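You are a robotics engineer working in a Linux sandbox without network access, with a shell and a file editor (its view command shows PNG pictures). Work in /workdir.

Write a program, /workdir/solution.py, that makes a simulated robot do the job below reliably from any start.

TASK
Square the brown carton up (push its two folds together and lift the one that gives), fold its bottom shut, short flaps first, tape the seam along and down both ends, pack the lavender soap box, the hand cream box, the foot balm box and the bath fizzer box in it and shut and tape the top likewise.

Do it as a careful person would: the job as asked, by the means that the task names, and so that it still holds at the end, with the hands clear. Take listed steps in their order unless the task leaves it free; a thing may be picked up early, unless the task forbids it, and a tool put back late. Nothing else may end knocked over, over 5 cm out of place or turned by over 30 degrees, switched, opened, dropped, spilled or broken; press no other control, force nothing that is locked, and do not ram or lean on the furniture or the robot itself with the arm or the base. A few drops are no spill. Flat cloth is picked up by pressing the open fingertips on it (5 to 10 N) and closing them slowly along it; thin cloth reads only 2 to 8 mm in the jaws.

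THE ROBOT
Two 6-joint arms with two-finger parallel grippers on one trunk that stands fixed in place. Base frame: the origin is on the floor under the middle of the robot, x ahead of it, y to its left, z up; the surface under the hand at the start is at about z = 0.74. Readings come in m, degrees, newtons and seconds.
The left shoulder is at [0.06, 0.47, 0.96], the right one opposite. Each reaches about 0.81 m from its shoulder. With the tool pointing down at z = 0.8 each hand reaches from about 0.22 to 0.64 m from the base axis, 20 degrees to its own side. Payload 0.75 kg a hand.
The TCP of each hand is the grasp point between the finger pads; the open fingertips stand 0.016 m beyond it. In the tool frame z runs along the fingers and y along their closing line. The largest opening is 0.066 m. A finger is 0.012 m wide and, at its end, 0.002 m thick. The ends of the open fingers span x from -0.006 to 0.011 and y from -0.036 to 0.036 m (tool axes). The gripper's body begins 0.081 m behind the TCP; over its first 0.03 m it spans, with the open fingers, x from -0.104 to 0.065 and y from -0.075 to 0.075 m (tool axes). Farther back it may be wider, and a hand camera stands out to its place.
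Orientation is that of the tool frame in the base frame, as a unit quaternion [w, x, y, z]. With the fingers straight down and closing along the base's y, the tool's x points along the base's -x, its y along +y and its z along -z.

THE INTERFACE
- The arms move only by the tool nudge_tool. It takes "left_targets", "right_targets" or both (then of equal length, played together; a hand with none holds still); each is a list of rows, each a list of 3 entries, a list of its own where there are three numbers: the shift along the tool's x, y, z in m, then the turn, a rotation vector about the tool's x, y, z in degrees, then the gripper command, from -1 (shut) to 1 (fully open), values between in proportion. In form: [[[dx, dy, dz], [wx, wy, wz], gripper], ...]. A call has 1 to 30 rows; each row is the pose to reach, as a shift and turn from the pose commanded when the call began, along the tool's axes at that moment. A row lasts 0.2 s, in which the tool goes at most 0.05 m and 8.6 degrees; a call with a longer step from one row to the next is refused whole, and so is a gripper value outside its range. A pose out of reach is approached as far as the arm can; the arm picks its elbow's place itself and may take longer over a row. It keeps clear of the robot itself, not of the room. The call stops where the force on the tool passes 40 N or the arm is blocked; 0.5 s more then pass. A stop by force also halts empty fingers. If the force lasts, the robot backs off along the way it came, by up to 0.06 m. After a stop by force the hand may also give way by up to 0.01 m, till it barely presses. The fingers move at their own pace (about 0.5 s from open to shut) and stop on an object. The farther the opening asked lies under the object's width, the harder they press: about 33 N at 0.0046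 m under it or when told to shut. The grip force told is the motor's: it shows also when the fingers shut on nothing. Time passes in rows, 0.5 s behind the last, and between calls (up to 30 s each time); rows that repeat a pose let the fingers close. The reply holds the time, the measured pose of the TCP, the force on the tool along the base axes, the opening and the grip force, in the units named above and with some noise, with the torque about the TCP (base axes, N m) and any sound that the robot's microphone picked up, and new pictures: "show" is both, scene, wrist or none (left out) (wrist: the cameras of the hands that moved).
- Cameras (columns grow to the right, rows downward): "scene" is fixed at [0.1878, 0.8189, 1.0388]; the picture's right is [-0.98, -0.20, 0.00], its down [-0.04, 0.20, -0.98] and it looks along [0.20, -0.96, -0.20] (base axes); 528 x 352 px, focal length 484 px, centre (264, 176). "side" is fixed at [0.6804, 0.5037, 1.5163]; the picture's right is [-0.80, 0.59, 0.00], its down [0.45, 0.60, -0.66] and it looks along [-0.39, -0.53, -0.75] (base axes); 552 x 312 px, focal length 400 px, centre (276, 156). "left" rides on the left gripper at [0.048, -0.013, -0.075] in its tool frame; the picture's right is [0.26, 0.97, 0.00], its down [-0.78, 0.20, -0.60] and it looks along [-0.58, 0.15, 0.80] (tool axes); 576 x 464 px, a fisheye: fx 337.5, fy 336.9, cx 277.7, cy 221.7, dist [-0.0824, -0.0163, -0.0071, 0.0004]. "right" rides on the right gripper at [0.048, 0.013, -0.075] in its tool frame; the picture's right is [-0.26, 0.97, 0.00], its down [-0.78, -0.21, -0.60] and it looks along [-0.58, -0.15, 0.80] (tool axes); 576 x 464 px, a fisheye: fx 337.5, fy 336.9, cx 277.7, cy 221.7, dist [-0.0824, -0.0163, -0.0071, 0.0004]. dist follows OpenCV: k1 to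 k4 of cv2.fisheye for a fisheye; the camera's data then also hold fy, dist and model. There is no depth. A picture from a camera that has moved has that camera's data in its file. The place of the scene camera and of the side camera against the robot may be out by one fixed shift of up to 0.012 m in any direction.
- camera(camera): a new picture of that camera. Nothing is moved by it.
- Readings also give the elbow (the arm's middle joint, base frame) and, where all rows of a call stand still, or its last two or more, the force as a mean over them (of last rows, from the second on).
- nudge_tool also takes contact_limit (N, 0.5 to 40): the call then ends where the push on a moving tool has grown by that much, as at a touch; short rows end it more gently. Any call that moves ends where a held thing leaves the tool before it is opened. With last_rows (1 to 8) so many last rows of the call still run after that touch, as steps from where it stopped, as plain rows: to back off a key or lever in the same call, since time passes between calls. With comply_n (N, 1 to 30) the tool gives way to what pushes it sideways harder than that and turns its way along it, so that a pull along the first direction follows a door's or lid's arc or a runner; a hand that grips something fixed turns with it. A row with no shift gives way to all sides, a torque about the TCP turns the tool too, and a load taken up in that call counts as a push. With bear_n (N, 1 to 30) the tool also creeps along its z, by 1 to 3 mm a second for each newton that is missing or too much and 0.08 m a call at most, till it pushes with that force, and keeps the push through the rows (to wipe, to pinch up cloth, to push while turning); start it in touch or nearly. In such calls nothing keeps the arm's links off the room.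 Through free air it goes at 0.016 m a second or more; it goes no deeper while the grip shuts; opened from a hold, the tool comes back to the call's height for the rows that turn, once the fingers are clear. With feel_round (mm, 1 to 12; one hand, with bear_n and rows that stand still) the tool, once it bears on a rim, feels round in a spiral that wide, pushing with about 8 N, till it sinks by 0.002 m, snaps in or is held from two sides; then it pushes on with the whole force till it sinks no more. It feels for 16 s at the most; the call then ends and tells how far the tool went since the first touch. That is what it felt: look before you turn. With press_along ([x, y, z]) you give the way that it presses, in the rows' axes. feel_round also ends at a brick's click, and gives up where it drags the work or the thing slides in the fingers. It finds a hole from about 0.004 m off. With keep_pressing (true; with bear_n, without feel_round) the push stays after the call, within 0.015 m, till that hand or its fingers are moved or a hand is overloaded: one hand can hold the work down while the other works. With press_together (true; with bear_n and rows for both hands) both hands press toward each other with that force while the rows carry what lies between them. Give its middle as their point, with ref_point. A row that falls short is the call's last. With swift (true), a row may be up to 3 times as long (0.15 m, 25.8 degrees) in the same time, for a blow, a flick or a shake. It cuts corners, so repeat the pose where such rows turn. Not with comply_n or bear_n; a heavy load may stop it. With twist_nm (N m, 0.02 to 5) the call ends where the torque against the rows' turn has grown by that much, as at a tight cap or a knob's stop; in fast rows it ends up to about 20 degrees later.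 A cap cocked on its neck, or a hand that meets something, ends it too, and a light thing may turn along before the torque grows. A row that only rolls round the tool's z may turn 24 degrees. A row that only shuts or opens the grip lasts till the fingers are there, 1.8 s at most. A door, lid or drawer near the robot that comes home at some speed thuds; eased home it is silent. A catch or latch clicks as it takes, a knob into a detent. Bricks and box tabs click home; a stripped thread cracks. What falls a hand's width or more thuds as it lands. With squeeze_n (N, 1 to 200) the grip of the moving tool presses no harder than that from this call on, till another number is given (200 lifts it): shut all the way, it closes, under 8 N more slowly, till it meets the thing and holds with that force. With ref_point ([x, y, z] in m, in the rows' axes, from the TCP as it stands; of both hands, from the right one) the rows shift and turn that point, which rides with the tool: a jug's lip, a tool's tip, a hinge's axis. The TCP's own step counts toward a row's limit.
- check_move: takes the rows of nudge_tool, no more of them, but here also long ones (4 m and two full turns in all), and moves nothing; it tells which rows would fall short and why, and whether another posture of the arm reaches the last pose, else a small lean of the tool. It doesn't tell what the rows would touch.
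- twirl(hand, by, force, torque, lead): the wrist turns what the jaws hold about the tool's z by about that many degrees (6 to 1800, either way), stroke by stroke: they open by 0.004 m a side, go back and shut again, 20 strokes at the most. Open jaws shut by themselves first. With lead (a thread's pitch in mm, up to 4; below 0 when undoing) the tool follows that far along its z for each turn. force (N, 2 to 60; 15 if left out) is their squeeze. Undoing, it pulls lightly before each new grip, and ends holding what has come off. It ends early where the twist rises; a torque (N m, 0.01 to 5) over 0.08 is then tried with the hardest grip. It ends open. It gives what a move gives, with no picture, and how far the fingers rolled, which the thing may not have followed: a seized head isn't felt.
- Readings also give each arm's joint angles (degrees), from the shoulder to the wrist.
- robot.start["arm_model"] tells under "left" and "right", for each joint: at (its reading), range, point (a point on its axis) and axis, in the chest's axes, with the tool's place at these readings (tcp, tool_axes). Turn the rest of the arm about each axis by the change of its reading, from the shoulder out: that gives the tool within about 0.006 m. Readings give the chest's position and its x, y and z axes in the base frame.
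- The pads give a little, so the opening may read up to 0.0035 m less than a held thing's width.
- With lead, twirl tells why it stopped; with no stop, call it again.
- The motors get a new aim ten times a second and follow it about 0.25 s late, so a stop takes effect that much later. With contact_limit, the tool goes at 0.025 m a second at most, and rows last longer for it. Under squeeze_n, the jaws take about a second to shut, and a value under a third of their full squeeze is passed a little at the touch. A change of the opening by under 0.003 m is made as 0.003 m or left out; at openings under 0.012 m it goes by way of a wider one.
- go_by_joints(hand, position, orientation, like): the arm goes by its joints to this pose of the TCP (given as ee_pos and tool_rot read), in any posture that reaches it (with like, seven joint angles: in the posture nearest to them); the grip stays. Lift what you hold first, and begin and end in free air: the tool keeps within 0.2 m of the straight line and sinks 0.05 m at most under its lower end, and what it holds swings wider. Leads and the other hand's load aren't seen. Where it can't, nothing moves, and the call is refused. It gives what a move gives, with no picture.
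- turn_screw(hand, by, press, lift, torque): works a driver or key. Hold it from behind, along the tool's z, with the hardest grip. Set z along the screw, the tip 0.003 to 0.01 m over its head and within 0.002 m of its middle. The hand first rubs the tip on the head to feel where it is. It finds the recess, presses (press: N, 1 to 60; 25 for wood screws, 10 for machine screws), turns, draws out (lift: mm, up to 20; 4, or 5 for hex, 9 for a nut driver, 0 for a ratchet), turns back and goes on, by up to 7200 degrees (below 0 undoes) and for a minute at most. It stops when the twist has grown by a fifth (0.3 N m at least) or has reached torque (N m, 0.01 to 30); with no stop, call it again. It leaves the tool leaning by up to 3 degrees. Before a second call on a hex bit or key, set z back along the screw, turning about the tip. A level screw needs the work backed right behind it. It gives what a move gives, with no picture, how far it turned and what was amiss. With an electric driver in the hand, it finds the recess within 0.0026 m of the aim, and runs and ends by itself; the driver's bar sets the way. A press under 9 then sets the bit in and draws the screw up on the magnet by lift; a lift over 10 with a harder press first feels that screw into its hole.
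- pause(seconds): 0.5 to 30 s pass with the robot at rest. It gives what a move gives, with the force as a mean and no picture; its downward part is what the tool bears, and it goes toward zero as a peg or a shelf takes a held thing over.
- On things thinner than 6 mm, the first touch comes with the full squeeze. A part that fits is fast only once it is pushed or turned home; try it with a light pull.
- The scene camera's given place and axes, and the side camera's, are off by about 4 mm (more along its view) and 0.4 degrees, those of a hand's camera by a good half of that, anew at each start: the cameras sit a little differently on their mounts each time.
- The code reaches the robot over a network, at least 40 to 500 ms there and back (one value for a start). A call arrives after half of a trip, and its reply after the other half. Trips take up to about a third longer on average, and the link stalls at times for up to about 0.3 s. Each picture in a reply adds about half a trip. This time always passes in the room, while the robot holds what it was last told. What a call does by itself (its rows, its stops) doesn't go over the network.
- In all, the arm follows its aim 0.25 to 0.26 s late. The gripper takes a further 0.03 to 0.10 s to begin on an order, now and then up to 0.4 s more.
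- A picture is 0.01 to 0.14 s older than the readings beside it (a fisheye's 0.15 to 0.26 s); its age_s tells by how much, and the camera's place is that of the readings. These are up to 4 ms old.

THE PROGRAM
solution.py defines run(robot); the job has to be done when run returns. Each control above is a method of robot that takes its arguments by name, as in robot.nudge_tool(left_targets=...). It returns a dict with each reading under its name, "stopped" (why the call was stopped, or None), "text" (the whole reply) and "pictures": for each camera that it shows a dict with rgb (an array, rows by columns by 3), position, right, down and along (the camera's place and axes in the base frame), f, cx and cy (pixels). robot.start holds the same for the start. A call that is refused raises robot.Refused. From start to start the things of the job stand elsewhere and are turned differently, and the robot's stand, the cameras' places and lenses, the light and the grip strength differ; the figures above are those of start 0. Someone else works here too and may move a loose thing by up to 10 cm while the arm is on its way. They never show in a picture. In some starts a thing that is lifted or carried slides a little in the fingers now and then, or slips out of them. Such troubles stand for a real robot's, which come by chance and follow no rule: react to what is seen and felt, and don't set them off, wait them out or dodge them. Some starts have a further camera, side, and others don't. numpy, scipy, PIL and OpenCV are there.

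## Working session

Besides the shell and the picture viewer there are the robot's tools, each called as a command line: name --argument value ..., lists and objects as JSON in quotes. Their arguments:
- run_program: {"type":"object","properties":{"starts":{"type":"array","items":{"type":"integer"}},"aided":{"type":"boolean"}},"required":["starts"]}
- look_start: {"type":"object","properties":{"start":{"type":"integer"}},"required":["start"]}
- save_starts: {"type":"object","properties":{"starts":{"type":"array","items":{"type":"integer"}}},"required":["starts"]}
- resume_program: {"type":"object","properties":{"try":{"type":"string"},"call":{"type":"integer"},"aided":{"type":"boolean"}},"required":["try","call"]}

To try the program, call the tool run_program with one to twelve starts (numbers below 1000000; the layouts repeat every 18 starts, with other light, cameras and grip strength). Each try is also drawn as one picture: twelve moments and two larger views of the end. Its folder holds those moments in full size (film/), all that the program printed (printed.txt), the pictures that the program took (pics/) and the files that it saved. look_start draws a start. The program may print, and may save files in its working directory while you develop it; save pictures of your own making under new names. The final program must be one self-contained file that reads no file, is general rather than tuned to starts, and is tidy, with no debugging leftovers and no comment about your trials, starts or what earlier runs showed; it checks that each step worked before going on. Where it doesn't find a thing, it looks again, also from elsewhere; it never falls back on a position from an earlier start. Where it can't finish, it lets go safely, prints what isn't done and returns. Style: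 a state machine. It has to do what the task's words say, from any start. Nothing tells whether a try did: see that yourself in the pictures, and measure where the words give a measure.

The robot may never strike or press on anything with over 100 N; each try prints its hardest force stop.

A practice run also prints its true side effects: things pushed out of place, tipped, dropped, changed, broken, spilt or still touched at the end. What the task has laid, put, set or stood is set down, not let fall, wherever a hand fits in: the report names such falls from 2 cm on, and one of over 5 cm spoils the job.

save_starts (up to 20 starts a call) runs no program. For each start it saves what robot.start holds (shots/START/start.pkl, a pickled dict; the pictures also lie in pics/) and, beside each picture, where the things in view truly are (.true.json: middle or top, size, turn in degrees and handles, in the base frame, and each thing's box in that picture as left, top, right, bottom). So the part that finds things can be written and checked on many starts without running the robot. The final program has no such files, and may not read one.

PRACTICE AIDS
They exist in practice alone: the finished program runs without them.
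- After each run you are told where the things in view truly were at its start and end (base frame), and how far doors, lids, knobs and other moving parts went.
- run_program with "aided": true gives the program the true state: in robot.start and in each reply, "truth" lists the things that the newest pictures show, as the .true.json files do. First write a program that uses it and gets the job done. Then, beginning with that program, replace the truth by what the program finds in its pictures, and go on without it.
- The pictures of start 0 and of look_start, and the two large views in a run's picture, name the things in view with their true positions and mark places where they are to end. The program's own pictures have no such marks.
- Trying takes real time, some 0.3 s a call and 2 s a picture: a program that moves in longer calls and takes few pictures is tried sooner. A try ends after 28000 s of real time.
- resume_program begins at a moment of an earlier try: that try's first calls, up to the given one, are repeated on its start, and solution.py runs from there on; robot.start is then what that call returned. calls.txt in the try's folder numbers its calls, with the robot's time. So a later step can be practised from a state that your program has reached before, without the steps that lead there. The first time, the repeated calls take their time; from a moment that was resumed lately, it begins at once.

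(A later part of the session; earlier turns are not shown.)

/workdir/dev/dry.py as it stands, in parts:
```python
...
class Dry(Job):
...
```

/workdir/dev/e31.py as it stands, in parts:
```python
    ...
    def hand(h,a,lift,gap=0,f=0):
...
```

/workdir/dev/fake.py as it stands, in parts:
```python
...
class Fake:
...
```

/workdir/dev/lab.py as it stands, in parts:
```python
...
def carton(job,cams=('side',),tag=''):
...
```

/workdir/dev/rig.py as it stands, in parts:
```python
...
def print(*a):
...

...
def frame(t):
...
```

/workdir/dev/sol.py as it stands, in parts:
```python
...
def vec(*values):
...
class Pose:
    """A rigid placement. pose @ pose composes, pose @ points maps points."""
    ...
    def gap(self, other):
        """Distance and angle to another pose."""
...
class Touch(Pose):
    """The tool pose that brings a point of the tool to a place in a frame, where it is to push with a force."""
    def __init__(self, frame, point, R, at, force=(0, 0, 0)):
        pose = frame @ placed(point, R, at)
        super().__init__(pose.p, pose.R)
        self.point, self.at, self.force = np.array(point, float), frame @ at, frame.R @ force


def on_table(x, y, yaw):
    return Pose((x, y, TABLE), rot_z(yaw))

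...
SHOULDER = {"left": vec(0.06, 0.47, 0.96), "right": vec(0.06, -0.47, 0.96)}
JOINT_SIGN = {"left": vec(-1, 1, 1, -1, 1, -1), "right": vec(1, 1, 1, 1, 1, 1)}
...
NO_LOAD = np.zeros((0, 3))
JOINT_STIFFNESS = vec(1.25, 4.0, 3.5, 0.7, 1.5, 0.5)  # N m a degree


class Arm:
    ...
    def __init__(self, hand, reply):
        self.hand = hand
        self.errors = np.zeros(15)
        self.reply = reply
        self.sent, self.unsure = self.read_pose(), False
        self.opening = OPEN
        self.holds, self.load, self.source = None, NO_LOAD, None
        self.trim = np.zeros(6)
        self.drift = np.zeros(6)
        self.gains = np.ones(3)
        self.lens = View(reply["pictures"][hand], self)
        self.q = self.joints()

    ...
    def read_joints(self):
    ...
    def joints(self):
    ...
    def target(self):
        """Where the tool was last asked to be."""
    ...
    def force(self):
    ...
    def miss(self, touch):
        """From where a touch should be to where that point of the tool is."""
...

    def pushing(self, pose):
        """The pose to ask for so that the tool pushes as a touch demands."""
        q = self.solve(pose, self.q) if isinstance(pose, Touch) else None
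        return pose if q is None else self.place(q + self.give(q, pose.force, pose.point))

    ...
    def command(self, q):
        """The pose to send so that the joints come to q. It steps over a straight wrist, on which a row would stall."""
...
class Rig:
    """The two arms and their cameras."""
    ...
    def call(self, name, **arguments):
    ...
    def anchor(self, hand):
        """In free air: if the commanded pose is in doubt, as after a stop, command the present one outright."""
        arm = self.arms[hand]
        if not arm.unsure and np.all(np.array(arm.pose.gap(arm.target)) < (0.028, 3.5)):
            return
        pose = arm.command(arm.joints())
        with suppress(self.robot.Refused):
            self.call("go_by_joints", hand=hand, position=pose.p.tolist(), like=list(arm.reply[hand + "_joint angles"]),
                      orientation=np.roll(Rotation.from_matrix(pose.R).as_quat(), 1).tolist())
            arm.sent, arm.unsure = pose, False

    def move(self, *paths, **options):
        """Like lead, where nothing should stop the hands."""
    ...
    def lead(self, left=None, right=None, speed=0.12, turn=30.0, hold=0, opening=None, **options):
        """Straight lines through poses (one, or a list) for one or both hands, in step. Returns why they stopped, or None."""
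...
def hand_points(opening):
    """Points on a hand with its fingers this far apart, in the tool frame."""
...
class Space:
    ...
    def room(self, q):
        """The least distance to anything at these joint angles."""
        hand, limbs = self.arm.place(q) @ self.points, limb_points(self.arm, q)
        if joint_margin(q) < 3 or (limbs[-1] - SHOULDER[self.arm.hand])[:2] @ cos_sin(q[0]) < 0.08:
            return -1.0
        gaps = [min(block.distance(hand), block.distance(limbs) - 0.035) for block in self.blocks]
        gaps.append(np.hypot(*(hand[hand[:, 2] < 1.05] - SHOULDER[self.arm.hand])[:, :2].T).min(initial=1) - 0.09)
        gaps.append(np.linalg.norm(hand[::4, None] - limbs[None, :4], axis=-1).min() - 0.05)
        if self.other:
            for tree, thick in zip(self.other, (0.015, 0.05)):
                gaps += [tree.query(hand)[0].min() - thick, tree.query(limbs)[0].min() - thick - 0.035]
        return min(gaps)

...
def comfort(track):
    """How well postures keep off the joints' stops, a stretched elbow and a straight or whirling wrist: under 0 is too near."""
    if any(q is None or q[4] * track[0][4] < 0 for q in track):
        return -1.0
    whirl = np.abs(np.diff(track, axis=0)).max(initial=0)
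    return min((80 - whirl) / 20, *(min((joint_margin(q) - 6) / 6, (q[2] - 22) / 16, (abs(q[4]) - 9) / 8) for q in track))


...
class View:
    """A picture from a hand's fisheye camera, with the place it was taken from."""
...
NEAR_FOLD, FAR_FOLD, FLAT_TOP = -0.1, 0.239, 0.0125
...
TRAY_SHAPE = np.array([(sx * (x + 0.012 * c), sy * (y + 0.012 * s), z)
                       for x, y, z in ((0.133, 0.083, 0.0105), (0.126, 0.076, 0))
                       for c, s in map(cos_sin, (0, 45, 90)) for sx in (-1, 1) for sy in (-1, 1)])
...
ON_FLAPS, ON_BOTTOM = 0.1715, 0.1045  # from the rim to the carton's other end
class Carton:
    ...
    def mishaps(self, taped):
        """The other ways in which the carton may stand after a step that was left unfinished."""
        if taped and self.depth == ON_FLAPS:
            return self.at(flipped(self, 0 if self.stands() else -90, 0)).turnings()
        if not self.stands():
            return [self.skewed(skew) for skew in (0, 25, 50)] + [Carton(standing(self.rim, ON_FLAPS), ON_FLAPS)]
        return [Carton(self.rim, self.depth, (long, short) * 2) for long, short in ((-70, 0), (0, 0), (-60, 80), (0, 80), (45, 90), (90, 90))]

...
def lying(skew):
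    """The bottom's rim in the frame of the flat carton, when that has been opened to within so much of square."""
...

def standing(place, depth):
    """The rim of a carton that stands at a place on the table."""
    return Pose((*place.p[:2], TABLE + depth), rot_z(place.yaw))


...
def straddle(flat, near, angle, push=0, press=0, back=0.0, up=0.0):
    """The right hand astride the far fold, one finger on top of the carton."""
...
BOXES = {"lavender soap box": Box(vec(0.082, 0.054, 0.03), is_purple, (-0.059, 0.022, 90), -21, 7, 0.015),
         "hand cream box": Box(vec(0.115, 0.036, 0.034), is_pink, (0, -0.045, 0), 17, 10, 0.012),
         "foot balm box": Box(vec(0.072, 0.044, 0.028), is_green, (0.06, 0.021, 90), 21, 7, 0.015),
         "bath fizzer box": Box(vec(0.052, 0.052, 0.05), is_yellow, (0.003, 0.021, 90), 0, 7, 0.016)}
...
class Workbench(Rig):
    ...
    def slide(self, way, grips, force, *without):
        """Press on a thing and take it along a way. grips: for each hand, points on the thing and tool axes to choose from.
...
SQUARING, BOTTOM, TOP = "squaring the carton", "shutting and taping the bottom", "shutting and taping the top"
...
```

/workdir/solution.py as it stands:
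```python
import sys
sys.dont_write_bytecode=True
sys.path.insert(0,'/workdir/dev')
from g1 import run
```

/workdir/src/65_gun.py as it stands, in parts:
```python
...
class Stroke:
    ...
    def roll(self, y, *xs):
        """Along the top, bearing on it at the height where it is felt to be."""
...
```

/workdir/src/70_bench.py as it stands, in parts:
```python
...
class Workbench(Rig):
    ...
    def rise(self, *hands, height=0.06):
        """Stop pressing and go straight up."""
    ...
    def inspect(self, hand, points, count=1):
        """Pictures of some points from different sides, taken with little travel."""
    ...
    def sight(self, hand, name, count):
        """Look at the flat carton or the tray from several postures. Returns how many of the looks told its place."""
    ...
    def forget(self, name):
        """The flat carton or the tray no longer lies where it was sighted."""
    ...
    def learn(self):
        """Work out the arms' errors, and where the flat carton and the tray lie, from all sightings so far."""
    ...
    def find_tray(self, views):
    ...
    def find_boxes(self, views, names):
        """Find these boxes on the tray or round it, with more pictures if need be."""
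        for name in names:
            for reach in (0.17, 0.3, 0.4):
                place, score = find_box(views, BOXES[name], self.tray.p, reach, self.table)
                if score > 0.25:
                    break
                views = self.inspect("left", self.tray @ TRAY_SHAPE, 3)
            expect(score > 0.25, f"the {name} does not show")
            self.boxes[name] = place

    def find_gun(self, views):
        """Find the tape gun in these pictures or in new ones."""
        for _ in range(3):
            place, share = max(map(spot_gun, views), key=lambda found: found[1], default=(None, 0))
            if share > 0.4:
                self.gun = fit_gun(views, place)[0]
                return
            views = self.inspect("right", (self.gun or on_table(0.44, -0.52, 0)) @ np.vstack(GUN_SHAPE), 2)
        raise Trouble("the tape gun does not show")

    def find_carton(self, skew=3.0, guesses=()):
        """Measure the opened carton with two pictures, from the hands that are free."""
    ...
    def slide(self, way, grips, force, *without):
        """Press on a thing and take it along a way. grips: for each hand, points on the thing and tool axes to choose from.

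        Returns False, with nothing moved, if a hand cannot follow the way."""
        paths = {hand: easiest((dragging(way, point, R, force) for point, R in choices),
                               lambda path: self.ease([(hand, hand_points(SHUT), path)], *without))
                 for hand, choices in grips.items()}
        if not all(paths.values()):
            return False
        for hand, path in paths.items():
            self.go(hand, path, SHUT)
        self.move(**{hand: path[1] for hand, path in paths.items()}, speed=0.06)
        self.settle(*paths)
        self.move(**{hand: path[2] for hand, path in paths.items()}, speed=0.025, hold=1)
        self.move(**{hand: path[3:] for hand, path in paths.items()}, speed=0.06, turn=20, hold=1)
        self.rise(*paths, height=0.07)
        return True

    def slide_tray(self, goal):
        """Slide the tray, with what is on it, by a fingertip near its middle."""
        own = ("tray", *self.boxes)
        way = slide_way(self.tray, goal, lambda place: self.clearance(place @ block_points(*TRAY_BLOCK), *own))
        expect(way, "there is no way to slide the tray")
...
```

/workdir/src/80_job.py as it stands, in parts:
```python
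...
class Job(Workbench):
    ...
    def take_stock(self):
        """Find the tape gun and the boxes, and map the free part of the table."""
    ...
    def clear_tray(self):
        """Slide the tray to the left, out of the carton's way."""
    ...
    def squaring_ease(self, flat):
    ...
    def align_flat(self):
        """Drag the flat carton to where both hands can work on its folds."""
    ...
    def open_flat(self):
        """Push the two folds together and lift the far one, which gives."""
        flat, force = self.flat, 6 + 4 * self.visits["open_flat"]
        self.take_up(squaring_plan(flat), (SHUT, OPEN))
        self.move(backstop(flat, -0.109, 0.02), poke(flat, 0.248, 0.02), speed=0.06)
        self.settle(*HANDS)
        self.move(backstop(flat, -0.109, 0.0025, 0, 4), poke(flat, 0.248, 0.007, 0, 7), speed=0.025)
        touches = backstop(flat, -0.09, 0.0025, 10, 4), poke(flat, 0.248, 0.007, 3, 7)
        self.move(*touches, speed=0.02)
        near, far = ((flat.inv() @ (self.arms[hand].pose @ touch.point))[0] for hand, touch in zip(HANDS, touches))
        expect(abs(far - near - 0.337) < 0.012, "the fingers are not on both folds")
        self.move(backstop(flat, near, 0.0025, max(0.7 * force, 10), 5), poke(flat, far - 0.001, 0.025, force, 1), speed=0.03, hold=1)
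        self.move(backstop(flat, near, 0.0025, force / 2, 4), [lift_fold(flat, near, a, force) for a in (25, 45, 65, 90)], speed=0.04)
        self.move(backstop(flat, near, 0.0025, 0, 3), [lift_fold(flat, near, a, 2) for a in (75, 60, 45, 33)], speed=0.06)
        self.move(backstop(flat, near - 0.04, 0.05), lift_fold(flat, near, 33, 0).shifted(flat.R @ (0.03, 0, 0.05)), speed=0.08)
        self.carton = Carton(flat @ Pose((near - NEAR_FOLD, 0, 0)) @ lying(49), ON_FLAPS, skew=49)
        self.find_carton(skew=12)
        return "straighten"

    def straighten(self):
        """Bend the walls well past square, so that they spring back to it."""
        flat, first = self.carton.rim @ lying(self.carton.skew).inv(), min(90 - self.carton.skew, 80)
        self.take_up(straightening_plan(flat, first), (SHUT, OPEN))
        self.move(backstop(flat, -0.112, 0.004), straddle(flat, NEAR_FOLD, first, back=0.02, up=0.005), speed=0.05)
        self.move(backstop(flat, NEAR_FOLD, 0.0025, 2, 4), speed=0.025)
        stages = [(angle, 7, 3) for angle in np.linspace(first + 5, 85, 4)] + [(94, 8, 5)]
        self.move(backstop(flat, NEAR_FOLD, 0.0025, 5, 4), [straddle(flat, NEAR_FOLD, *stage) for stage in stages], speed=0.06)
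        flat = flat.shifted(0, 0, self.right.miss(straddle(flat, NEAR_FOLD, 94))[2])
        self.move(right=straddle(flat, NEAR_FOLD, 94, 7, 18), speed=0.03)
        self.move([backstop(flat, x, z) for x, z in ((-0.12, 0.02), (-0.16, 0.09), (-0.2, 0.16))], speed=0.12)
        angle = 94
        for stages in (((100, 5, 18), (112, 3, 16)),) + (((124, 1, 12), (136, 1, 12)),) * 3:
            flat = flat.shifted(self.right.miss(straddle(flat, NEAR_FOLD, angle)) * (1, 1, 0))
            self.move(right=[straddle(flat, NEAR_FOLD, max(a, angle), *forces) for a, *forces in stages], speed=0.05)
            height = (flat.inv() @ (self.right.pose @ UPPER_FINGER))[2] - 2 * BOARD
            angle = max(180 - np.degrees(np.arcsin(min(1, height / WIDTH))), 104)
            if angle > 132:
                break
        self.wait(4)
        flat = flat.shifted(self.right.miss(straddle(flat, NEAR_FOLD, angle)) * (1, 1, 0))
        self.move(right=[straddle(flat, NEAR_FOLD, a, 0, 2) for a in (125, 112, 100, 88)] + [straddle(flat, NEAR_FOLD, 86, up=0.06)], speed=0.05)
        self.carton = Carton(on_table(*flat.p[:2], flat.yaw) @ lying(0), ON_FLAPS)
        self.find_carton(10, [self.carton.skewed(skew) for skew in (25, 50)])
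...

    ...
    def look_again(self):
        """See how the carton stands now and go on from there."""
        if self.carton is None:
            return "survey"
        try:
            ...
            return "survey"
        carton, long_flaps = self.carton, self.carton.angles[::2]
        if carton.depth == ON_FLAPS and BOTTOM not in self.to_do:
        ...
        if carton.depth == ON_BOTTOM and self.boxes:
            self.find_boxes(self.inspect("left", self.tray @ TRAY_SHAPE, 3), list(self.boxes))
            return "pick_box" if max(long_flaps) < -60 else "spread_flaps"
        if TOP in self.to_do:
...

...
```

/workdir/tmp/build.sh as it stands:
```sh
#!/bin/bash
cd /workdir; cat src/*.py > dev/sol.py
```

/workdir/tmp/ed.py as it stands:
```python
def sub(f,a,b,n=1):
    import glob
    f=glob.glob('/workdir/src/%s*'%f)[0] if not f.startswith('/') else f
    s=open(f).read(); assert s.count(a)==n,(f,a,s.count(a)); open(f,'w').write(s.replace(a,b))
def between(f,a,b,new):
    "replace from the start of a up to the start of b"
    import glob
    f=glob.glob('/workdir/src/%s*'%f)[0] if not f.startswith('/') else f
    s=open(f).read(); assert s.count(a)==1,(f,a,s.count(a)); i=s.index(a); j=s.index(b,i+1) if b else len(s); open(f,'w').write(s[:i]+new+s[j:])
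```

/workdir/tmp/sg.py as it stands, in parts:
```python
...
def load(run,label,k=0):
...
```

```bash
cd /workdir/tmp && python3 - <<'E'
from ed import *
sub('25','''        gaps.append(np.linalg.norm(hand[::4, None] - limbs[None, :4], axis=-1).min() - 0.05)
''','''        gaps.append(np.linalg.norm(hand[::4, None] - limbs[None, :4], axis=-1).min() - 0.05)
        gaps.append((q[2] - STRETCHED_ELBOW) / 500)
''')
sub('25','''(q[2] - 22) / 16''','''(q[2] - STRETCHED_ELBOW - 8) / 16''')
sub('20','''JOINT_STIFFNESS = vec(1.25, 4.0, 3.5, 0.7, 1.5, 0.5)  # N m a degree
''','''JOINT_STIFFNESS = vec(1.25, 4.0, 3.5, 0.7, 1.5, 0.5)  # N m a degree
STRETCHED_ELBOW = 14
''')
between('20','''        pose = arm.command(arm.joints())''','''            arm.sent, arm.unsure = pose, False''','''        q = arm.joints()
        if q[2] < STRETCHED_ELBOW:
            q += (0, -12, 20, 0, -8, 0)
        pose, like = arm.command(q), np.insert((q - arm.errors[:6]) * JOINT_SIGN[hand], 2, 0)
        with suppress(self.robot.Refused):
            self.call("go_by_joints", hand=hand, position=pose.p.tolist(), like=like.tolist(),
                      orientation=np.roll(Rotation.from_matrix(pose.R).as_quat(), 1).tolist())
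''')
sub('20','''        self.gains = np.ones(3)
''','')
sub('10','''        self.point, self.at, self.force = np.array(point, float), frame @ at, frame.R @ force
''','''        self.point, self.at, self.force = np.array(point, float), frame @ at, frame.R @ force

    def amended(self, shift=0.0, force=0.0):
        return Touch(Pose(), self.point, self.R, self.at + shift, self.force + force)
''')
between('70','''        self.move(**{hand: path[3:] for hand''','''        self.rise(*paths, height=0.07)''','''        for hand, path in paths.items():
            excess = np.clip(self.arms[hand].force[2] - force - 10, 0, 16) / 1.35
            paths[hand] = [touch.amended(force=vec(0, 0, excess)) for touch in path[2:]]
        self.move(**paths, speed=0.06, turn=20, hold=1)
        leads = {hand: np.zeros(3) for hand in paths}
        for _ in range(3):
            misses = {hand: self.arms[hand].miss(path[-1]) * (1, 1, 0) for hand, path in paths.items()}
            if max(map(np.linalg.norm, misses.values())) < 0.008:
                break
            leads = {hand: np.clip(leads[hand] - misses[hand], -0.03, 0.03) for hand in paths}
            if self.lead(**{hand: path[-1].amended(leads[hand]) for hand, path in paths.items()}, speed=0.04, hold=1):
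                break
''')
sub('70','''    def find_gun(self, views):''','''    def find_tray_and_boxes(self):
        views = self.inspect("left", self.tray @ TRAY_SHAPE, 3)
        self.find_tray(views)
        self.find_boxes(views, list(self.boxes))

    def find_gun(self, views):''')
sub('80','''            views = self.inspect("left", self.tray @ TRAY_SHAPE, 3)
            self.find_tray(views)
            self.find_boxes(views, BOXES)
''','''            self.find_tray_and_boxes()
''')
sub('80','''            self.find_boxes(self.inspect("left", self.tray @ TRAY_SHAPE, 3), list(self.boxes))
''','''            self.find_tray_and_boxes()
''')
sub('80','''        self.carton = Carton(flat @ Pose((near - NEAR_FOLD, 0, 0)) @ lying(49), ON_FLAPS, skew=49)
''','''        self.carton = half_open(flat @ Pose((near - NEAR_FOLD, 0, 0)))
''')
sub('60','''def standing(place, depth):''','''def half_open(flat):
    """The carton as it springs back after its walls have been lifted upright once."""
    return Carton(flat @ lying(57), ON_FLAPS, skew=57)


def standing(place, depth):''')
sub('80','''min(90 - self.carton.skew, 80)''','''min(88 - self.carton.skew, 80)''')
sub('80','''straddle(flat, NEAR_FOLD, first, back=0.02, up=0.005)''','''straddle(flat, NEAR_FOLD, first, back=0.024)''')
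sub('80','''np.linspace(first + 5, 85, 4)''','''np.linspace(first + 6, 85, 4)''')
between('80','''        if self.carton is None:
            return "survey"''','''        carton, long_flaps =''','''        if self.tray_home is None:
            return "survey"
        if SQUARING in self.to_do:
            self.carton = self.carton or half_open(self.flat)
            self.forget("flat")
            if self.sight("right", "flat", 2):
                self.carton = None
                self.learn()
                self.find_tray_and_boxes()
                return "align_flat" if self.tray.gap(self.tray_home)[0] > 0.04 else "clear_tray"
        self.find_carton(12 if SQUARING in self.to_do else 3, self.carton.mishaps(BOTTOM not in self.to_do))
''')
sub('60','for skew in (0, 25, 50)]','for skew in (0, 28, 57)]')
E
cd .. && grep -n "gains" src/*.py; bash tmp/build.sh && sed -n '/def slide(self/,/def slide_tray/p' src/70_bench.py | tail -28; cat dev/dry.py | head -60
```

```text
src/30_camera.py:32:        self.gains = arm.gains = self.white_balance(arm.gains)
src/30_camera.py:57:    def white_balance(self, gains):
src/30_camera.py:62:        return MAT_COLOUR / np.median(pixels[green], axis=0) if green.sum() > 1500 else gains
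src/30_camera.py:65:        return cv2.GaussianBlur(self.rgb.astype(np.float32), (0, 0), 0.8) * self.gains.astype(np.float32)
src/50_views.py:41:    gains = [s @ s.T for s in map(slopes, postures)]
src/50_views.py:44:        worth = [np.linalg.slogdet(known + g)[1] - np.abs(q - last).max() / 300 for g, q in zip(gains, postures)]
src/50_views.py:48:        known, last = known + gains.pop(best), postures.pop(best)
src/61_touches.py:41:    """The right fingertips against the far fold."""
src/65_gun.py:137:        """Push against whatever holds the roller off its aim, along the axes on which it does not press."""

        Returns False, with nothing moved, if a hand cannot follow the way."""
        paths = {hand: easiest((dragging(way, point, R, force) for point, R in choices),
                               lambda path: self.ease([(hand, hand_points(SHUT), path)], *without))
                 for hand, choices in grips.items()}
        if not all(paths.values()):
            return False
        for hand, path in paths.items():
            self.go(hand, path, SHUT)
        self.move(**{hand: path[1] for hand, path in paths.items()}, speed=0.06)
        self.settle(*paths)
        self.move(**{hand: path[2] for hand, path in paths.items()}, speed=0.025, hold=1)
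        for hand, path in paths.items():
            excess = np.clip(self.arms[hand].force[2] - force - 10, 0, 16) / 1.35
            paths[hand] = [touch.amended(force=vec(0, 0, excess)) for touch in path[2:]]
        self.move(**paths, speed=0.06, turn=20, hold=1)
        leads = {hand: np.zeros(3) for hand in paths}
        for _ in range(3):
            misses = {hand: self.arms[hand].miss(path[-1]) * (1, 1, 0) for hand, path in paths.items()}
            if max(map(np.linalg.norm, misses.values())) < 0.008:
                break
            leads = {hand: np.clip(leads[hand] - misses[hand], -0.03, 0.03) for hand in paths}
            if self.lead(**{hand: path[-1].amended(leads[hand]) for hand, path in paths.items()}, speed=0.04, hold=1):
                break
        self.rise(*paths, height=0.07)
        return True

    def slide_tray(self, goal):
"""planning dry run on pickled layouts: python3 dev/dry.py run k"""
import sys,time,os; sys.dont_write_bytecode=True; sys.path.insert(0,'/workdir/dev')
import sol
from sol import *
import fake,pickle,lab
np.set_printoptions(precision=3,suppress=True,linewidth=170)
SOFT=('fingers','long flaps do','not square','come down')
def expect_(c,m):
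    if not c and not any(w in m for w in SOFT): raise Trouble(m)
sol.expect=expect_; sol.measure_hold=lambda *a:GUN_HOLD
class Dry(Job):
    def look(s,hand): s.wait(); return None
    def inspect(s,hand,points,count=1):
        v=Job.inspect(s,hand,points,count)
        if len(v)<count: print('    FEW VIEWS',hand,len(v))
        return v
    def step(s,state):
        s.visits[state]+=1; return getattr(s,state)()
    def find_carton(s,*a,**k):
        for h in HANDS: s.inspect(h,s.carton.points())
    def check_carton(s,*h): pass
    def find_tray(s,v): pass
    def sight(s,hand,name,count): s.park(hand); return count
    def learn(s): pass
    def find_boxes(s,v,n):
        if not s.boxes: Job.find_boxes(s,v,n)
    def carry_carton(s,goal):
        a=s.carton.rim; r=Job.carry_carton(s,goal); print('    carry',a.p,round(a.yaw),'->',s.carton.rim.p,round(s.carton.rim.yaw),'goal',goal.p,round(goal.yaw)); return r
    def pinch(s,h,f,rims,b=0):
        r=Job.pinch(s,h,f,rims,b)
        if r: print('    pinched to',rims[-1].p,round(rims[-1].yaw))
        return r
    def slide(s,way,grips,*a):
        r=Job.slide(s,way,grips,*a); print('    slide',list(grips),way[0].p,round(way[0].yaw),'->',way[-1].p,round(way[-1].yaw),r); return r
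    def tape_end(s): s.stroke=None; s.rise('right',height=.1); return 'return_gun'
if __name__=='__main__':
  for k in sys.argv[2:]:
    j,t=pickle.load(open(f'/workdir/runs/{sys.argv[1]}_start{k}/job.pkl','rb')); f=fake.Fake('start1')
    f.cmd={h:a.sent for h,a in j.arms.items()}; f.q={h:a.read_joints() for h,a in j.arms.items()}
    s=Dry(f); s.__dict__.update({n:v for n,v in j.__dict__.items() if n not in('robot','things')})
    for a in s.arms.values(): a.holds=None; a.source=None; a.unsure=False
    Arm.has_grip=lambda a:True
    state='take_stock'; print('=== layout',k); f0,m0=sol.fit_gun,sol.match_top
    try:
      while state:
        t0=time.process_time(); r0=f.r['time']; sol.print=lambda *a:None; was=state; state=s.step(state)
        if was=='take_stock': sol.fit_gun=lambda v,g:(g,1); sol.match_top=lambda v,b,n,*a:(n,1); print('  gun',s.gun.p,round(s.gun.yaw),'table',s.table.outline[:,0].min(0),s.table.outline[:,0].max(0))
        extra=''
        if was=='sight_flat': extra=s.squaring_ease(s.flat)
        if was=='fold_long_flaps': extra=s.closing_ease(s.carton)
        print('  %s cpu %.0f robot %.0f'%(was,time.process_time()-t0,f.r['time']-r0),extra)
        if s.visits[was]>6: raise Trouble('loop')
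    except Trouble as e: print('  TROUBLE in',state,e)
    s.robot=None; pickle.dump((s,state),open(f'/tmp/dry{k}.pkl','wb')); sol.fit_gun,sol.match_top=f0,m0
```

```bash
cd /workdir/tmp && python3 - <<'E'
from ed import *
sub('20','''        self.lens = View(''','''        self.gains = np.ones(3)
        self.lens = View(''')
between('70','''        for hand, path in paths.items():
            excess =''','''        leads = {hand: np.zeros(3)''','''        paths = {hand: [touch.amended(force=self.arms[hand].overload()) for touch in path[2:]] for hand, path in paths.items()}
        self.move(**paths, speed=0.06, turn=20, hold=1)
''')
sub('20','''    def pushing(self, pose):''','''    def overload(self):
        """How much less to press down before dragging: near its shoulder the arm is stiff, and the force then varies much."""
        reach = np.linalg.norm((self.target.p - SHOULDER[self.hand])[:2])
        return vec(0, 0, np.clip(self.force[2] - 4 - 45 * reach, 0, 16) / 1.35)

    def pushing(self, pose):''')
E
cd .. && bash tmp/build.sh && sed -i 's/    def tape_end(s): s.stroke=None/    def tape(s): s.go("right", taping_plan(s.carton.rim)[0][2]); return "tape_end"\n    def tape_end(s): s.stroke=None/' dev/dry.py && (python3 dev/dry.py 053 0 1 2 > /tmp/d1.txt 2>&1 & python3 dev/dry.py 053 5 6 8 > /tmp/d2.txt 2>&1; wait); cat /tmp/d1.txt /tmp/d2.txt | grep "===\|TROUBLE\|fold_long\|finish\|FEW\|Error"
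```

```text
=== layout 0
  fold_long_flaps cpu 1 robot 68 1.0
  fold_long_flaps cpu 0 robot 29 0.0
  finish cpu 0 robot 10 
=== layout 1
  fold_long_flaps cpu 1 robot 63 1.0
  fold_long_flaps cpu 0 robot 29 0.7605020699633425
  finish cpu 0 robot 6 
=== layout 2
  fold_long_flaps cpu 1 robot 69 1.0
  fold_long_flaps cpu 0 robot 28 0.7605020699633425
  finish cpu 0 robot 10 
=== layout 5
  fold_long_flaps cpu 1 robot 67 1.0
  fold_long_flaps cpu 0 robot 30 0.7605020699633425
  finish cpu 0 robot 8 
=== layout 6
  fold_long_flaps cpu 53 robot 66 0.9215127426473112
  fold_long_flaps cpu 0 robot 35 0.67866063463783
  finish cpu 0 robot 10 
=== layout 8
  fold_long_flaps cpu 1 robot 62 1.0
  fold_long_flaps cpu 0 robot 30 0.0
  finish cpu 0 robot 11 
```

```bash
cd /workdir && cp dev/sol.py solution.py && python3 -c "import ast;ast.parse(open('solution.py').read())" && sed -i "s/^UNTIL=.*/UNTIL=[]/" dev/cfg.py
```

```text
(no output)
```

run_program --starts '[19,20]'

```text
start 19: the program ran to its end; ended at 1961 s after 780 calls; force stops 0; side effects: none; picture: runs/087_start19/film.png
truly, at the start (base frame, m): brown carton middle [0.446, -0.038, 0.742], turned -105.0 degrees; lavender soap box middle [0.355, 0.338, 0.759], turned -62.0 degrees; brown carton inside top [0.403, -0.027, 0.813], turned -105.0 degrees; hand cream box middle [0.432, 0.373, 0.761], turned -62.0 degrees; foot balm box middle [0.416, 0.214, 0.758], turned -62.0 degrees; bath fizzer box middle [0.494, 0.247, 0.769], turned -62.0 degrees; brown carton back bottom flap middle [0.327, -0.152, 0.751], turned to 0.0 degrees (shut 90.0, open 0.0); brown carton front bottom flap middle [0.362, -0.016, 0.742], turned to 0.0 degrees (shut 90.0, open 0.0); brown carton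 left bottom flap middle [0.374, 0.012, 0.748], turned to 0.0 degrees (shut 90.0, open 0.0); brown carton back wall middle [0.41, -0.174, 0.751], turned to 178.0 degrees (shut 90.0, open 0.0); brown carton left wall middle [0.454, -0.009, 0.748], turned to 2.0 degrees (shut 90.0, open 0.0); brown carton back top flap middle [0.494, -0.196, 0.751], turned to 0.0 degrees (shut 90.0, open 0.0); brown carton front top flap middle [0.529, -0.06, 0.742], turned to 0.0 degrees (shut 90.0, open 0.0); brown carton left top flap middle [0.533, -0.03, 0.748], turned to 0.0 degrees (shut 90.0, open 0.0); grey gift tray middle [0.422, 0.297, 0.746], turned -62.0 degrees; carton leaflet middle [0.75, -0.1, 0.873], turned -90.0 degrees
truly, at the end (base frame, m): brown carton middle [0.361, -0.102, 0.792], turned 160.0 degrees; lavender soap box middle [0.427, -0.071, 0.762], turned -111.0 degrees; brown carton inside top [0.386, -0.035, 0.748], turned 160.0 degrees; hand cream box middle [0.401, 0.004, 0.764], turned -21.0 degrees; foot balm box middle [0.325, -0.031, 0.761], turned -111.0 degrees; bath fizzer box middle [0.375, -0.049, 0.77], turned -109.0 degrees; tape gun middle [0.467, -0.433, 0.769], turned 0.0 degrees; grey gift tray middle [0.424, 0.307, 0.746], turned -61.0 degrees; brown carton front top flap middle [0.373, -0.069, 0.842], turned to 91.2 degrees (shut 90.0, open 0.0)
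truly, parts that move: brown carton back bottom flap turns from 90 (shut) to 0 (open) degrees: 0 at the start, -6.7 to 91 on the way, 90 at the end; brown carton front bottom flap turns from 90 (shut) to 0 (open) degrees: 0 at the start, 0 to 91.1 on the way, 90 at the end; brown carton left bottom flap turns from 90 (shut) to 0 (open) degrees: 0 at the start, 0 to 160.3 on the way, 89.7 at the end; brown carton back wall turns from 90 (shut) to 0 (open) degrees: 178 at the start, 45 to 178 on the way, 90.2 at the end; brown carton left wall turns from 90 (shut) to 0 (open) degrees: 2 at the start, 2 to 135 on the way, 89.8 at the end; brown carton back top flap turns from 90 (shut) to 0 (open) degrees: 0 at the start, -153.2 to 91.2 on the way, 91.2 at the end; brown carton front top flap turns from 90 (shut) to 0 (open) degrees: 0 at the start, -152.9 to 91.3 on the way, 91.2 at the end; brown carton left top flap turns from 90 (shut) to 0 (open) degrees: 0 at the start, 0 to 149.5 on the way, 102.7 at the end
survey
calibrate
take stock
clear tray
align flat
sight flat
open flat
straighten
stand up
fold short flaps
fold long flaps
fetch gun
tape
tape end
return gun
turn over
spread flaps
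pick box
set box
pick box
set box
pick box
set box
pick box
set box
fold short flaps
fold long flaps
fetch gun
tape
  failed: the tape has broken on the seam
draw back
look again
fold long flaps
fetch gun
tape
  failed: the tape has broken on the seam
draw back
look again
fold long flaps
fetch gun
tape
  failed: the tape has broken on the seam
draw back
look again
fold long flaps
fetch gun
tape
  failed: the tape has broken on the seam
give up
Not done: shutting and taping the top

start 20: the program ran to its end; ended at 806 s after 358 calls; force stops 4, the hardest at 52 N; side effects: care tray was pushed out of place; picture: runs/087_start20/film.png
truly, at the start (base frame, m): brown carton middle [0.293, -0.215, 0.742], turned -79.0 degrees; lavender soap box middle [0.372, 0.223, 0.759], turned -113.0 degrees; brown carton inside top [0.249, -0.224, 0.813], turned -79.0 degrees; hand cream box middle [0.448, 0.184, 0.761], turned -113.0 degrees; foot balm box middle [0.314, 0.097, 0.758], turned -113.0 degrees; bath fizzer box middle [0.389, 0.057, 0.769], turned -113.0 degrees; grey gift tray middle [0.382, 0.145, 0.746], turned -113.0 degrees; brown carton back top flap middle [0.404, -0.336, 0.751], turned to 0.0 degrees (shut 90.0, open 0.0); brown carton right top flap middle [0.406, -0.366, 0.744], turned to -0.0 degrees (shut 90.0, open 0.0); brown carton front top flap middle [0.377, -0.199, 0.742], turned to 0.0 degrees (shut 90.0, open 0.0); brown carton left top flap middle [0.368, -0.17, 0.748], turned to 0.0 degrees (shut 90.0, open 0.0); carton leaflet middle [0.677, -0.307, 0.873], turned -89.0 degrees; brown carton back wall middle [0.32, -0.353, 0.751], turned to 178.0 degrees (shut 90.0, open 0.0); brown carton right wall middle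 [0.326, -0.382, 0.744], turned to 2.0 degrees (shut 90.0, open 0.0); brown carton left wall middle [0.287, -0.186, 0.748], turned to 2.0 degrees (shut 90.0, open 0.0); brown carton back bottom flap middle [0.235, -0.369, 0.751], turned to 0.0 degrees (shut 90.0, open 0.0)
truly, at the end (base frame, m): brown carton middle [0.321, -0.201, 0.742], turned -80.0 degrees; lavender soap box middle [0.366, 0.335, 0.759], turned -113.0 degrees; brown carton inside top [0.278, -0.208, 0.813], turned -80.0 degrees; hand cream box middle [0.442, 0.296, 0.761], turned -113.0 degrees; foot balm box middle [0.307, 0.209, 0.758], turned -113.0 degrees; bath fizzer box middle [0.382, 0.169, 0.769], turned -113.0 degrees; brown carton right bottom flap middle [0.269, -0.382, 0.744], turned to 0.0 degrees (shut 90.0, open 0.0); brown carton back bottom flap middle [0.26, -0.353, 0.751], turned to 0.0 degrees (shut 90.0, open 0.0); brown carton right wall middle [0.35, -0.368, 0.744], turned to 2.0 degrees (shut 90.0, open 0.0); brown carton back wall middle [0.345, -0.339, 0.751], turned to 178.0 degrees (shut 90.0, open 0.0); tape gun middle [0.38, -0.595, 0.769], turned 16.0 degrees; brown carton right top flap middle [0.432, -0.354, 0.744], turned to 0.0 degrees (shut 90.0, open 0.0); brown carton back top flap middle [0.43, -0.324, 0.751], turned to 0.0 degrees (shut 90.0, open 0.0); grey gift tray middle [0.375, 0.257, 0.746], turned -113.0 degrees; brown carton front bottom flap middle [0.236, -0.215, 0.742], turned to 0.0 degrees (shut 90.0, open 0.0); brown carton left bottom flap middle [0.235, -0.185, 0.748], turned to 0.0 degrees (shut 90.0, open 0.0)
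truly, parts that move: brown carton back top flap turns from 90 (shut) to 0 (open) degrees: 0 at the start, 0 to 0 on the way, 0 at the end; brown carton right top flap turns from 90 (shut) to 0 (open) degrees: -0 at the start, -0 to -0 on the way, 0 at the end; brown carton front top flap turns from 90 (shut) to 0 (open) degrees: 0 at the start, 0 to 0 on the way, 0 at the end; brown carton left top flap turns from 90 (shut) to 0 (open) degrees: 0 at the start, 0 to 0 on the way, 0 at the end; brown carton back wall turns from 90 (shut) to 0 (open) degrees: 178 at the start, 178 to 178 on the way, 178 at the end; brown carton right wall turns from 90 (shut) to 0 (open) degrees: 2 at the start, 2 to 2 on the way, 2 at the end; brown carton left wall turns from 90 (shut) to 0 (open) degrees: 2 at the start, 2 to 2 on the way, 2 at the end; brown carton back bottom flap turns from 90 (shut) to 0 (open) degrees: 0 at the start, 0 to 0 on the way, 0 at the end
survey
calibrate
take stock
clear tray
align flat
sight flat
align flat
  failed: the hands were stopped: a row fell short
draw back
look again
straighten
  failed: the hands were stopped: stopped in row 5 (right hand): the force on the tool passed its limit at 50 N (the readings are from after the stop); the commanded pose is now the measured one
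draw back
look again
align flat
  failed: the hands were stopped: a row fell short
draw back
look again
straighten
  failed: the hands were stopped: stopped in row 5 (right hand): the force on the tool passed its limit at 52 N (the readings are from after the stop); the commanded pose is now the measured one
draw back
look again
align flat
  failed: the hands were stopped: a row fell short
draw back
look again
straighten
  failed: the hands were stopped: stopped in row 5 (right hand): the force on the tool passed its limit at 49 N (the readings are from after the stop); the commanded pose is now the measured one
draw back
look again
align flat
  failed: the hands were stopped: a row fell short
give up
Not done: squaring the carton; shutting and taping the bottom; packing the lavender soap box; packing the hand cream box; packing the foot balm box; packing the bath fizzer box; shutting and taping the top; putting the tray back
```

View /workdir/runs/087_start19/film.png

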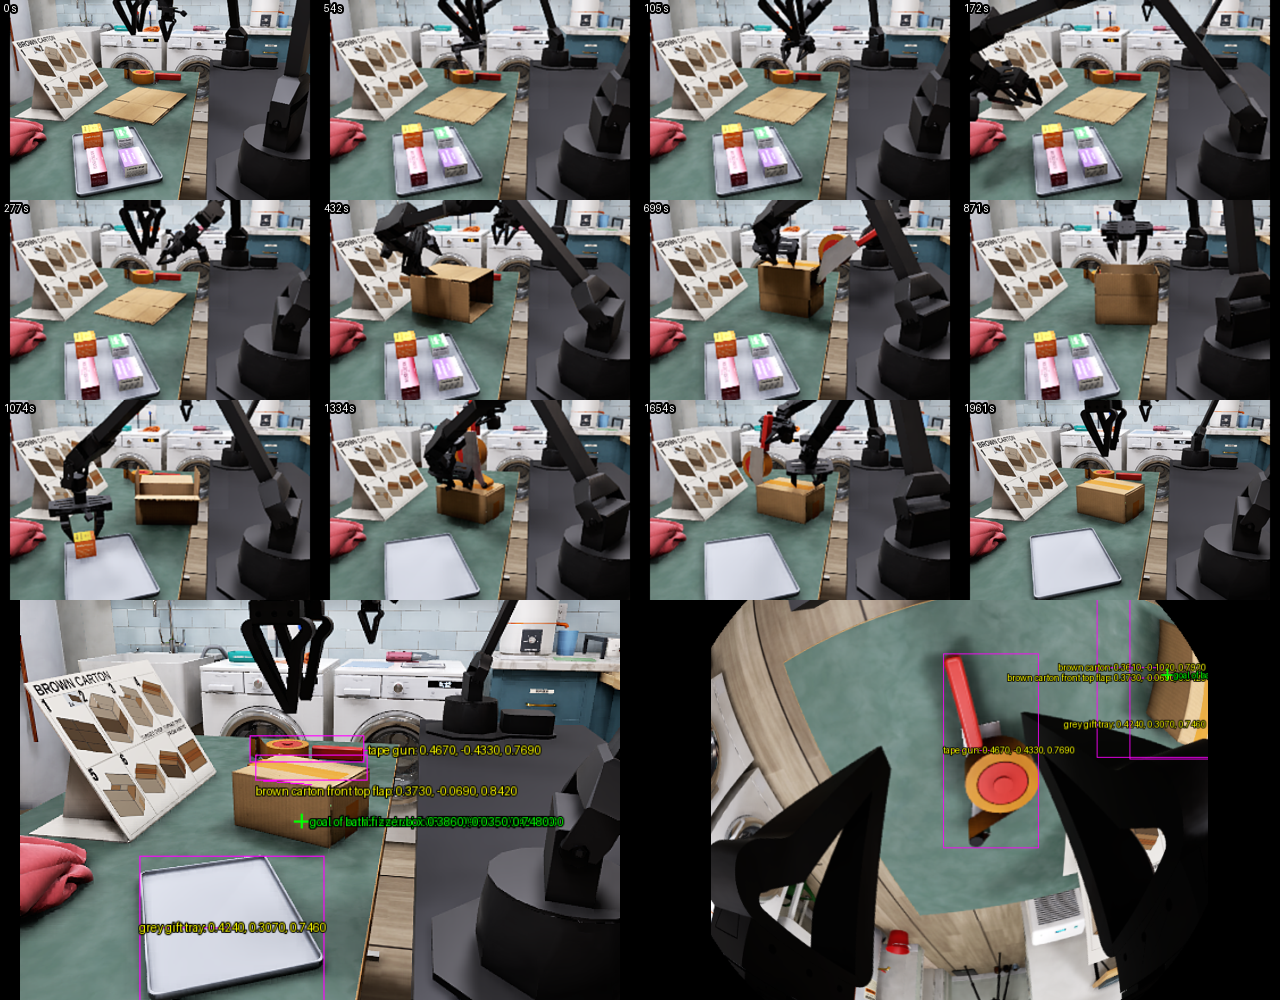

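```bash
cd /workdir; cp solution.py tmp/solution_087.py; ls runs/087_start19 runs/087_start19/film; ls runs/087_start19/pics | grep png | tail -32 | tr '\n' ' '; awk '{printf "%s:%s:%s ", $1,$2,substr($4,1,1)}' runs/087_start19/calls.txt | cut -d' ' -f 470-620
```

```text
runs/087_start19:
calls.txt
film
film.png
pics
printed.txt
solution.py

runs/087_start19/film:
00_0s.png
01_54s.png
02_105s.png
03_172s.png
04_277s.png
05_432s.png
06_699s.png
07_871s.png
08_1074s.png
09_1334s.png
10_1654s.png
11_1961s.png
562_right.png 592_left.png 596_right.png 599_left.png 602_right.png 615_right.png 618_right.png 621_right.png 631_right.png 635_right.png 669_left.png 674_right.png 678_left.png 681_right.png 694_right.png 697_right.png 700_right.png 709_right.png 713_right.png 751_left.png 756_right.png 760_left.png 763_right.png 775_right.png 778_right.png 782_right.png 790_right.png 794_right.png 826_left.png 829_left.png 841_left.png 845_left.png 470:1217.4:c 471:1222.7:n 472:1224.6:n 473:1229.2:n 474:1231.0:n 475:1232.3:n 476:1233.7:n 477:1235.1:n 478:1236.5:n 479:1242.2:n 480:1246.4:n 481:1249.1:n 482:1250.9:n 483:1253.5:n 484:1255.0:p 485:1255.4:c 486:1257.3:n 487:1258.8:p 488:1259.3:c 489:1266.6:n 490:1268.0:p 491:1268.5:c 492:1271.3:n 493:1272.7:n 494:1274.3:n 495:1276.9:n 496:1281.3:n 497:1282.8:p 498:1283.2:c 499:1284.7:n 500:1289.7:n 501:1291.2:p 502:1291.6:c 503:1294.6:n 504:1296.0:n 505:1298.5:n 506:1301.7:n 507:1303.0:n 508:1307.0:n 509:1308.4:n 510:1310.6:n 511:1313.2:n 512:1315.8:n 513:1318.5:n 514:1320.8:n 515:1325.2:n 516:1328.4:n 517:1331.5:n 518:1333.6:n 519:1335.2:n 520:1337.1:n 521:1339.7:n 522:1341.3:n 523:1343.0:n 524:1349.5:n 525:1353.0:n 526:1356.2:n 527:1358.1:n 528:1360.8:n 529:1363.1:n 530:1364.6:p 531:1365.1:c 532:1366.9:n 533:1370.5:n 534:1372.1:p 535:1372.6:c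 536:1388.2:n 537:1389.7:p 538:1390.2:c 539:1392.0:n 540:1393.5:p 541:1394.0:c 542:1399.3:n 543:1401.0:n 544:1405.4:n 545:1407.2:n 546:1408.5:n 547:1411.8:n 548:1416.0:n 549:1418.8:n 550:1420.6:n 551:1423.3:n 552:1424.7:p 553:1425.3:c 554:1427.9:n 555:1429.3:p 556:1429.8:c 557:1438.3:n 558:1439.7:p 559:1440.2:c 560:1443.0:n 561:1444.3:n 562:1445.7:n 563:1447.3:n 564:1448.8:n 565:1450.1:n 566:1452.5:n 567:1456.9:n 568:1458.3:p 569:1458.7:c 570:1460.1:n 571:1465.3:n 572:1466.8:p 573:1467.2:c 574:1470.2:n 575:1471.6:n 576:1473.0:n 577:1475.6:n 578:1478.8:n 579:1480.2:n 580:1484.2:n 581:1485.7:n 582:1487.0:n 583:1489.2:n 584:1491.8:n 585:1493.2:n 586:1496.0:n 587:1498.6:n 588:1501.0:n 589:1505.6:n 590:1508.8:n 591:1511.9:n 592:1514.0:n 593:1515.5:n 594:1517.5:n 595:1520.1:n 596:1521.7:n 597:1523.2:n 598:1529.8:n 599:1533.2:n 600:1536.4:n 601:1538.1:n 602:1540.6:n 603:1541.9:g 604:1543.9:n 605:1545.4:p 606:1545.8:c 607:1547.4:n 608:1548.6:g 609:1552.2:n 610:1553.7:p 611:1554.1:c 612:1568.9:n 613:1570.4:p 614:1570.8:c 615:1572.6:n 616:1574.1:p 617:1574.5:c 618:1579.5:n 619:1581.2:n 620:1584.6:n
```

```bash
cd /workdir && awk '{printf "%s:%s:%s ", $1,$2,substr($4,1,1)}' runs/087_start20/calls.txt | cut -d' ' -f 108-215; cat > tmp/d20.py <<'E'
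import sys; sys.path.insert(0,'dev')
from dry import *
j,t=pickle.load(open('/workdir/runs/053_start2/job.pkl','rb')); f=fake.Fake('start1')
f.cmd={h:a.sent for h,a in j.arms.items()}; f.q={h:a.read_joints() for h,a in j.arms.items()}
s=Dry(f); s.__dict__.update({n:v for n,v in j.__dict__.items() if n not in('robot','things')})
for a in s.arms.values(): a.holds=None; a.source=None; a.unsure=False
sol.print=lambda *a:None
s.take_stock(); s.clear_tray()
print(s.flat.p,s.flat.yaw,s.tray.p)
old=Rig.lead
def lead(self,left=None,right=None,**k):
    r=old(self,left,right,**k)
    for h,p in (('left',left),('right',right)):
        if p is not None:
            a=self.arms[h]; P=a.target@hand_points(a.opening)
            print('   ',h,a.target.p,np.round(a.q),'min x',P[P[:,2]<.845][:,0].min(initial=9).round(3),r)
    return r
Rig.lead=lead
s.align_flat()
s.flat=on_table(.321,-.201,-80); print(s.squaring_ease(s.flat)); s.align_flat(); print(s.flat.p,s.flat.yaw,s.squaring_ease(s.flat))
E
python3 tmp/d20.py; grep -h "joints allow\|short by" -r runs/*/log.txt | cut -c1-260 | sort | uniq | head -12
```

```text
108:232.9:n 109:237.6:n 110:239.4:n 111:244.3:n 112:245.5:n 113:249.8:n 114:250.9:p 115:251.1:c 116:256.1:n 117:257.2:p 118:257.3:c 119:262.1:n 120:263.2:p 121:263.3:c 122:268.1:n 123:269.3:p 124:269.4:c 125:273.6:n 126:274.7:p 127:274.8:c 128:281.4:n 129:284.3:n 130:285.4:p 131:285.5:c 132:289.6:n 133:290.5:n 134:295.7:n 135:296.9:p 136:297.0:c 137:303.5:n 138:305.4:n 139:306.5:p 140:306.6:c 141:313.3:n 142:319.5:n 143:320.8:n 144:321.9:p 145:322.0:c 146:328.6:n 147:331.3:n 148:342.8:n 149:348.7:n 150:350.1:n 151:355.0:n 152:356.6:n 153:357.7:n 154:359.3:n 155:360.1:n 156:361.0:n 157:361.8:n 158:363.4:n 159:365.9:n 160:367.1:n 161:369.3:n 162:370.6:n 163:372.3:g 164:377.0:n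 165:378.4:n 166:379.6:g 167:381.0:n 168:382.1:p 169:382.2:c 170:384.5:n 171:385.6:p 172:385.7:c 173:397.0:n 174:398.1:p 175:398.2:c 176:399.6:n 177:400.7:p 178:400.8:c 179:412.9:n 180:419.2:n 181:420.2:n 182:423.4:n 183:425.3:n 184:426.5:n 185:428.7:n 186:430.0:n 187:432.2:n 188:433.0:n 189:434.6:g 190:437.6:n 191:438.7:p 192:438.8:c 193:444.6:n 194:445.8:p 195:445.9:c 196:450.4:n 197:458.9:n 198:459.8:g 199:463.0:n 200:464.1:p 201:464.2:c 202:466.2:n 203:467.3:p 204:467.4:c 205:469.5:n 206:470.6:p 207:471.0:c 208:480.3:n 209:486.6:n 210:488.2:n 211:489.7:n 212:494.7:n 213:496.3:n 214:497.4:n 215:498.6:n
    slide ['left'] [0.384 0.157 0.74 ] 67 -> [0.38  0.265 0.74 ] 67 True
[ 0.294 -0.219  0.74 ] -79.81359650100136 [0.38  0.265 0.74 ]
    slide ['left', 'right'] [ 0.294 -0.219  0.74 ] -80 -> [ 0.39 -0.08  0.74] -110 False
    right [ 0.306 -0.298  0.773] [ 19.  17. 139.  58.  28.  56.] min x 0.231 None
    right [ 0.302 -0.301  0.76 ] [ 19.  19. 139.  61.  27.  53.] min x 0.228 None
    right [ 0.359 -0.16   0.757] [ 36.  31. 113.  45.  29.  88.] min x 0.285 None
    right [ 0.358 -0.16   0.824] [ 36.  22. 112.  34.  37. 100.] min x 0.342 None
    slide ['right'] [ 0.294 -0.219  0.74 ] -80 -> [ 0.353 -0.08   0.74 ] -80 True
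0.0
    left [ 0.309 -0.164  0.774] [-69.  62.  50.  -1.  33.  92.] min x 0.182 None
    right [ 0.351 -0.379  0.773] [  1.  20. 133.  46.  36.  52.] min x 0.276 None
    left [ 0.303 -0.151  0.736] [-69.  65.  51.  -1.  33.  92.] min x 0.175 None
    right [ 0.345 -0.381  0.76 ] [  1.  22. 133.  47.  35.  50.] min x 0.271 None
    left [ 0.399 -0.023  0.74 ] [-53.  51.  79. -25.  21. 127.] min x 0.27 None
    right [ 0.324 -0.249  0.759] [ 27.  23. 130.  56.  27.  65.] min x 0.25 None
    left [ 0.39  -0.041  0.739] [-55.  53.  75. -20.  22. 120.] min x 0.261 None
    right [ 0.332 -0.25   0.759] [ 26.  24. 129.  54.  28.  66.] min x 0.258 None
    left [ 0.39  -0.042  0.809] [-55.  45.  76. -16.  29. 115.] min x 0.335 None
    right [ 0.331 -0.251  0.827] [ 26.  12. 128.  39.  37.  84.] min x 0.322 None
    slide ['left', 'right'] [ 0.321 -0.201  0.74 ] -80 -> [ 0.39 -0.08  0.74] -110 True
[ 0.39 -0.08  0.74] -110.0 1.0
   ! 1253 left hand out of reach, approached as far as the arm can: row 13 (row 13: the arm would meet the other arm; short by 0.009 m and 1.0 degrees)
   ! 1254 left hand out of reach, approached as far as the arm can: row 1 (row 1: the arm would meet the other arm; short by 0.03 m and 5.0 degrees)
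   ! 1256 left hand out of reach, approached as far as the arm can: row 1 (row 1: the arm would meet the other arm; short by 0.042 m and 4.0 degrees)
   ! 302 right hand out of reach, approached as far as the arm can: row 3 (row 3: the arm would meet the robot's body; short by 0.005 m and 0.0 degrees)
   ! 309 right hand out of reach, approached as far as the arm can: row 5 (row 5: the arm can't take that pose from this posture; short by 0.006 m and 2.0 degrees) | heard: rip
   ! 310 right hand out of reach, approached as far as the arm can: row 10 (row 10: joint 4 at its end (1 is at the shoulder); short by 0.007 m and 1.0 degrees) | heard: rip, snap
   ! 311 right hand out of reach, approached as far as the arm can: row 1 (row 1: joint 4 at its end (1 is at the shoulder); short by 0.012 m and 1.0 degrees)
   ! 316 left hand out of reach, approached as far as the arm can: row 13 (row 13: the arm would meet the other arm; short by 0.004 m and 0.0 degrees)
   ! 355 right hand out of reach, approached as far as the arm can: row 4 (row 4: joint 4 at its end (1 is at the shoulder); short by 0.023 m and 3.0 degrees)
   ! 356 right hand out of reach, approached as far as the arm can: row 9 (row 9: the arm can't take that pose from this posture; short by 0.004 m and 2.0 degrees)
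   ! 363 right hand out of reach, approached as far as the arm can: row 10 (row 10: the arm can't take that pose from this posture; short by 0.009 m and 2.0 degrees)
   ! 385 right hand out of reach, approached as far as the arm can: row 19 (row 19: joint 4 at its end (1 is at the shoulder); short by 0.016 m and 2.0 degrees)
```

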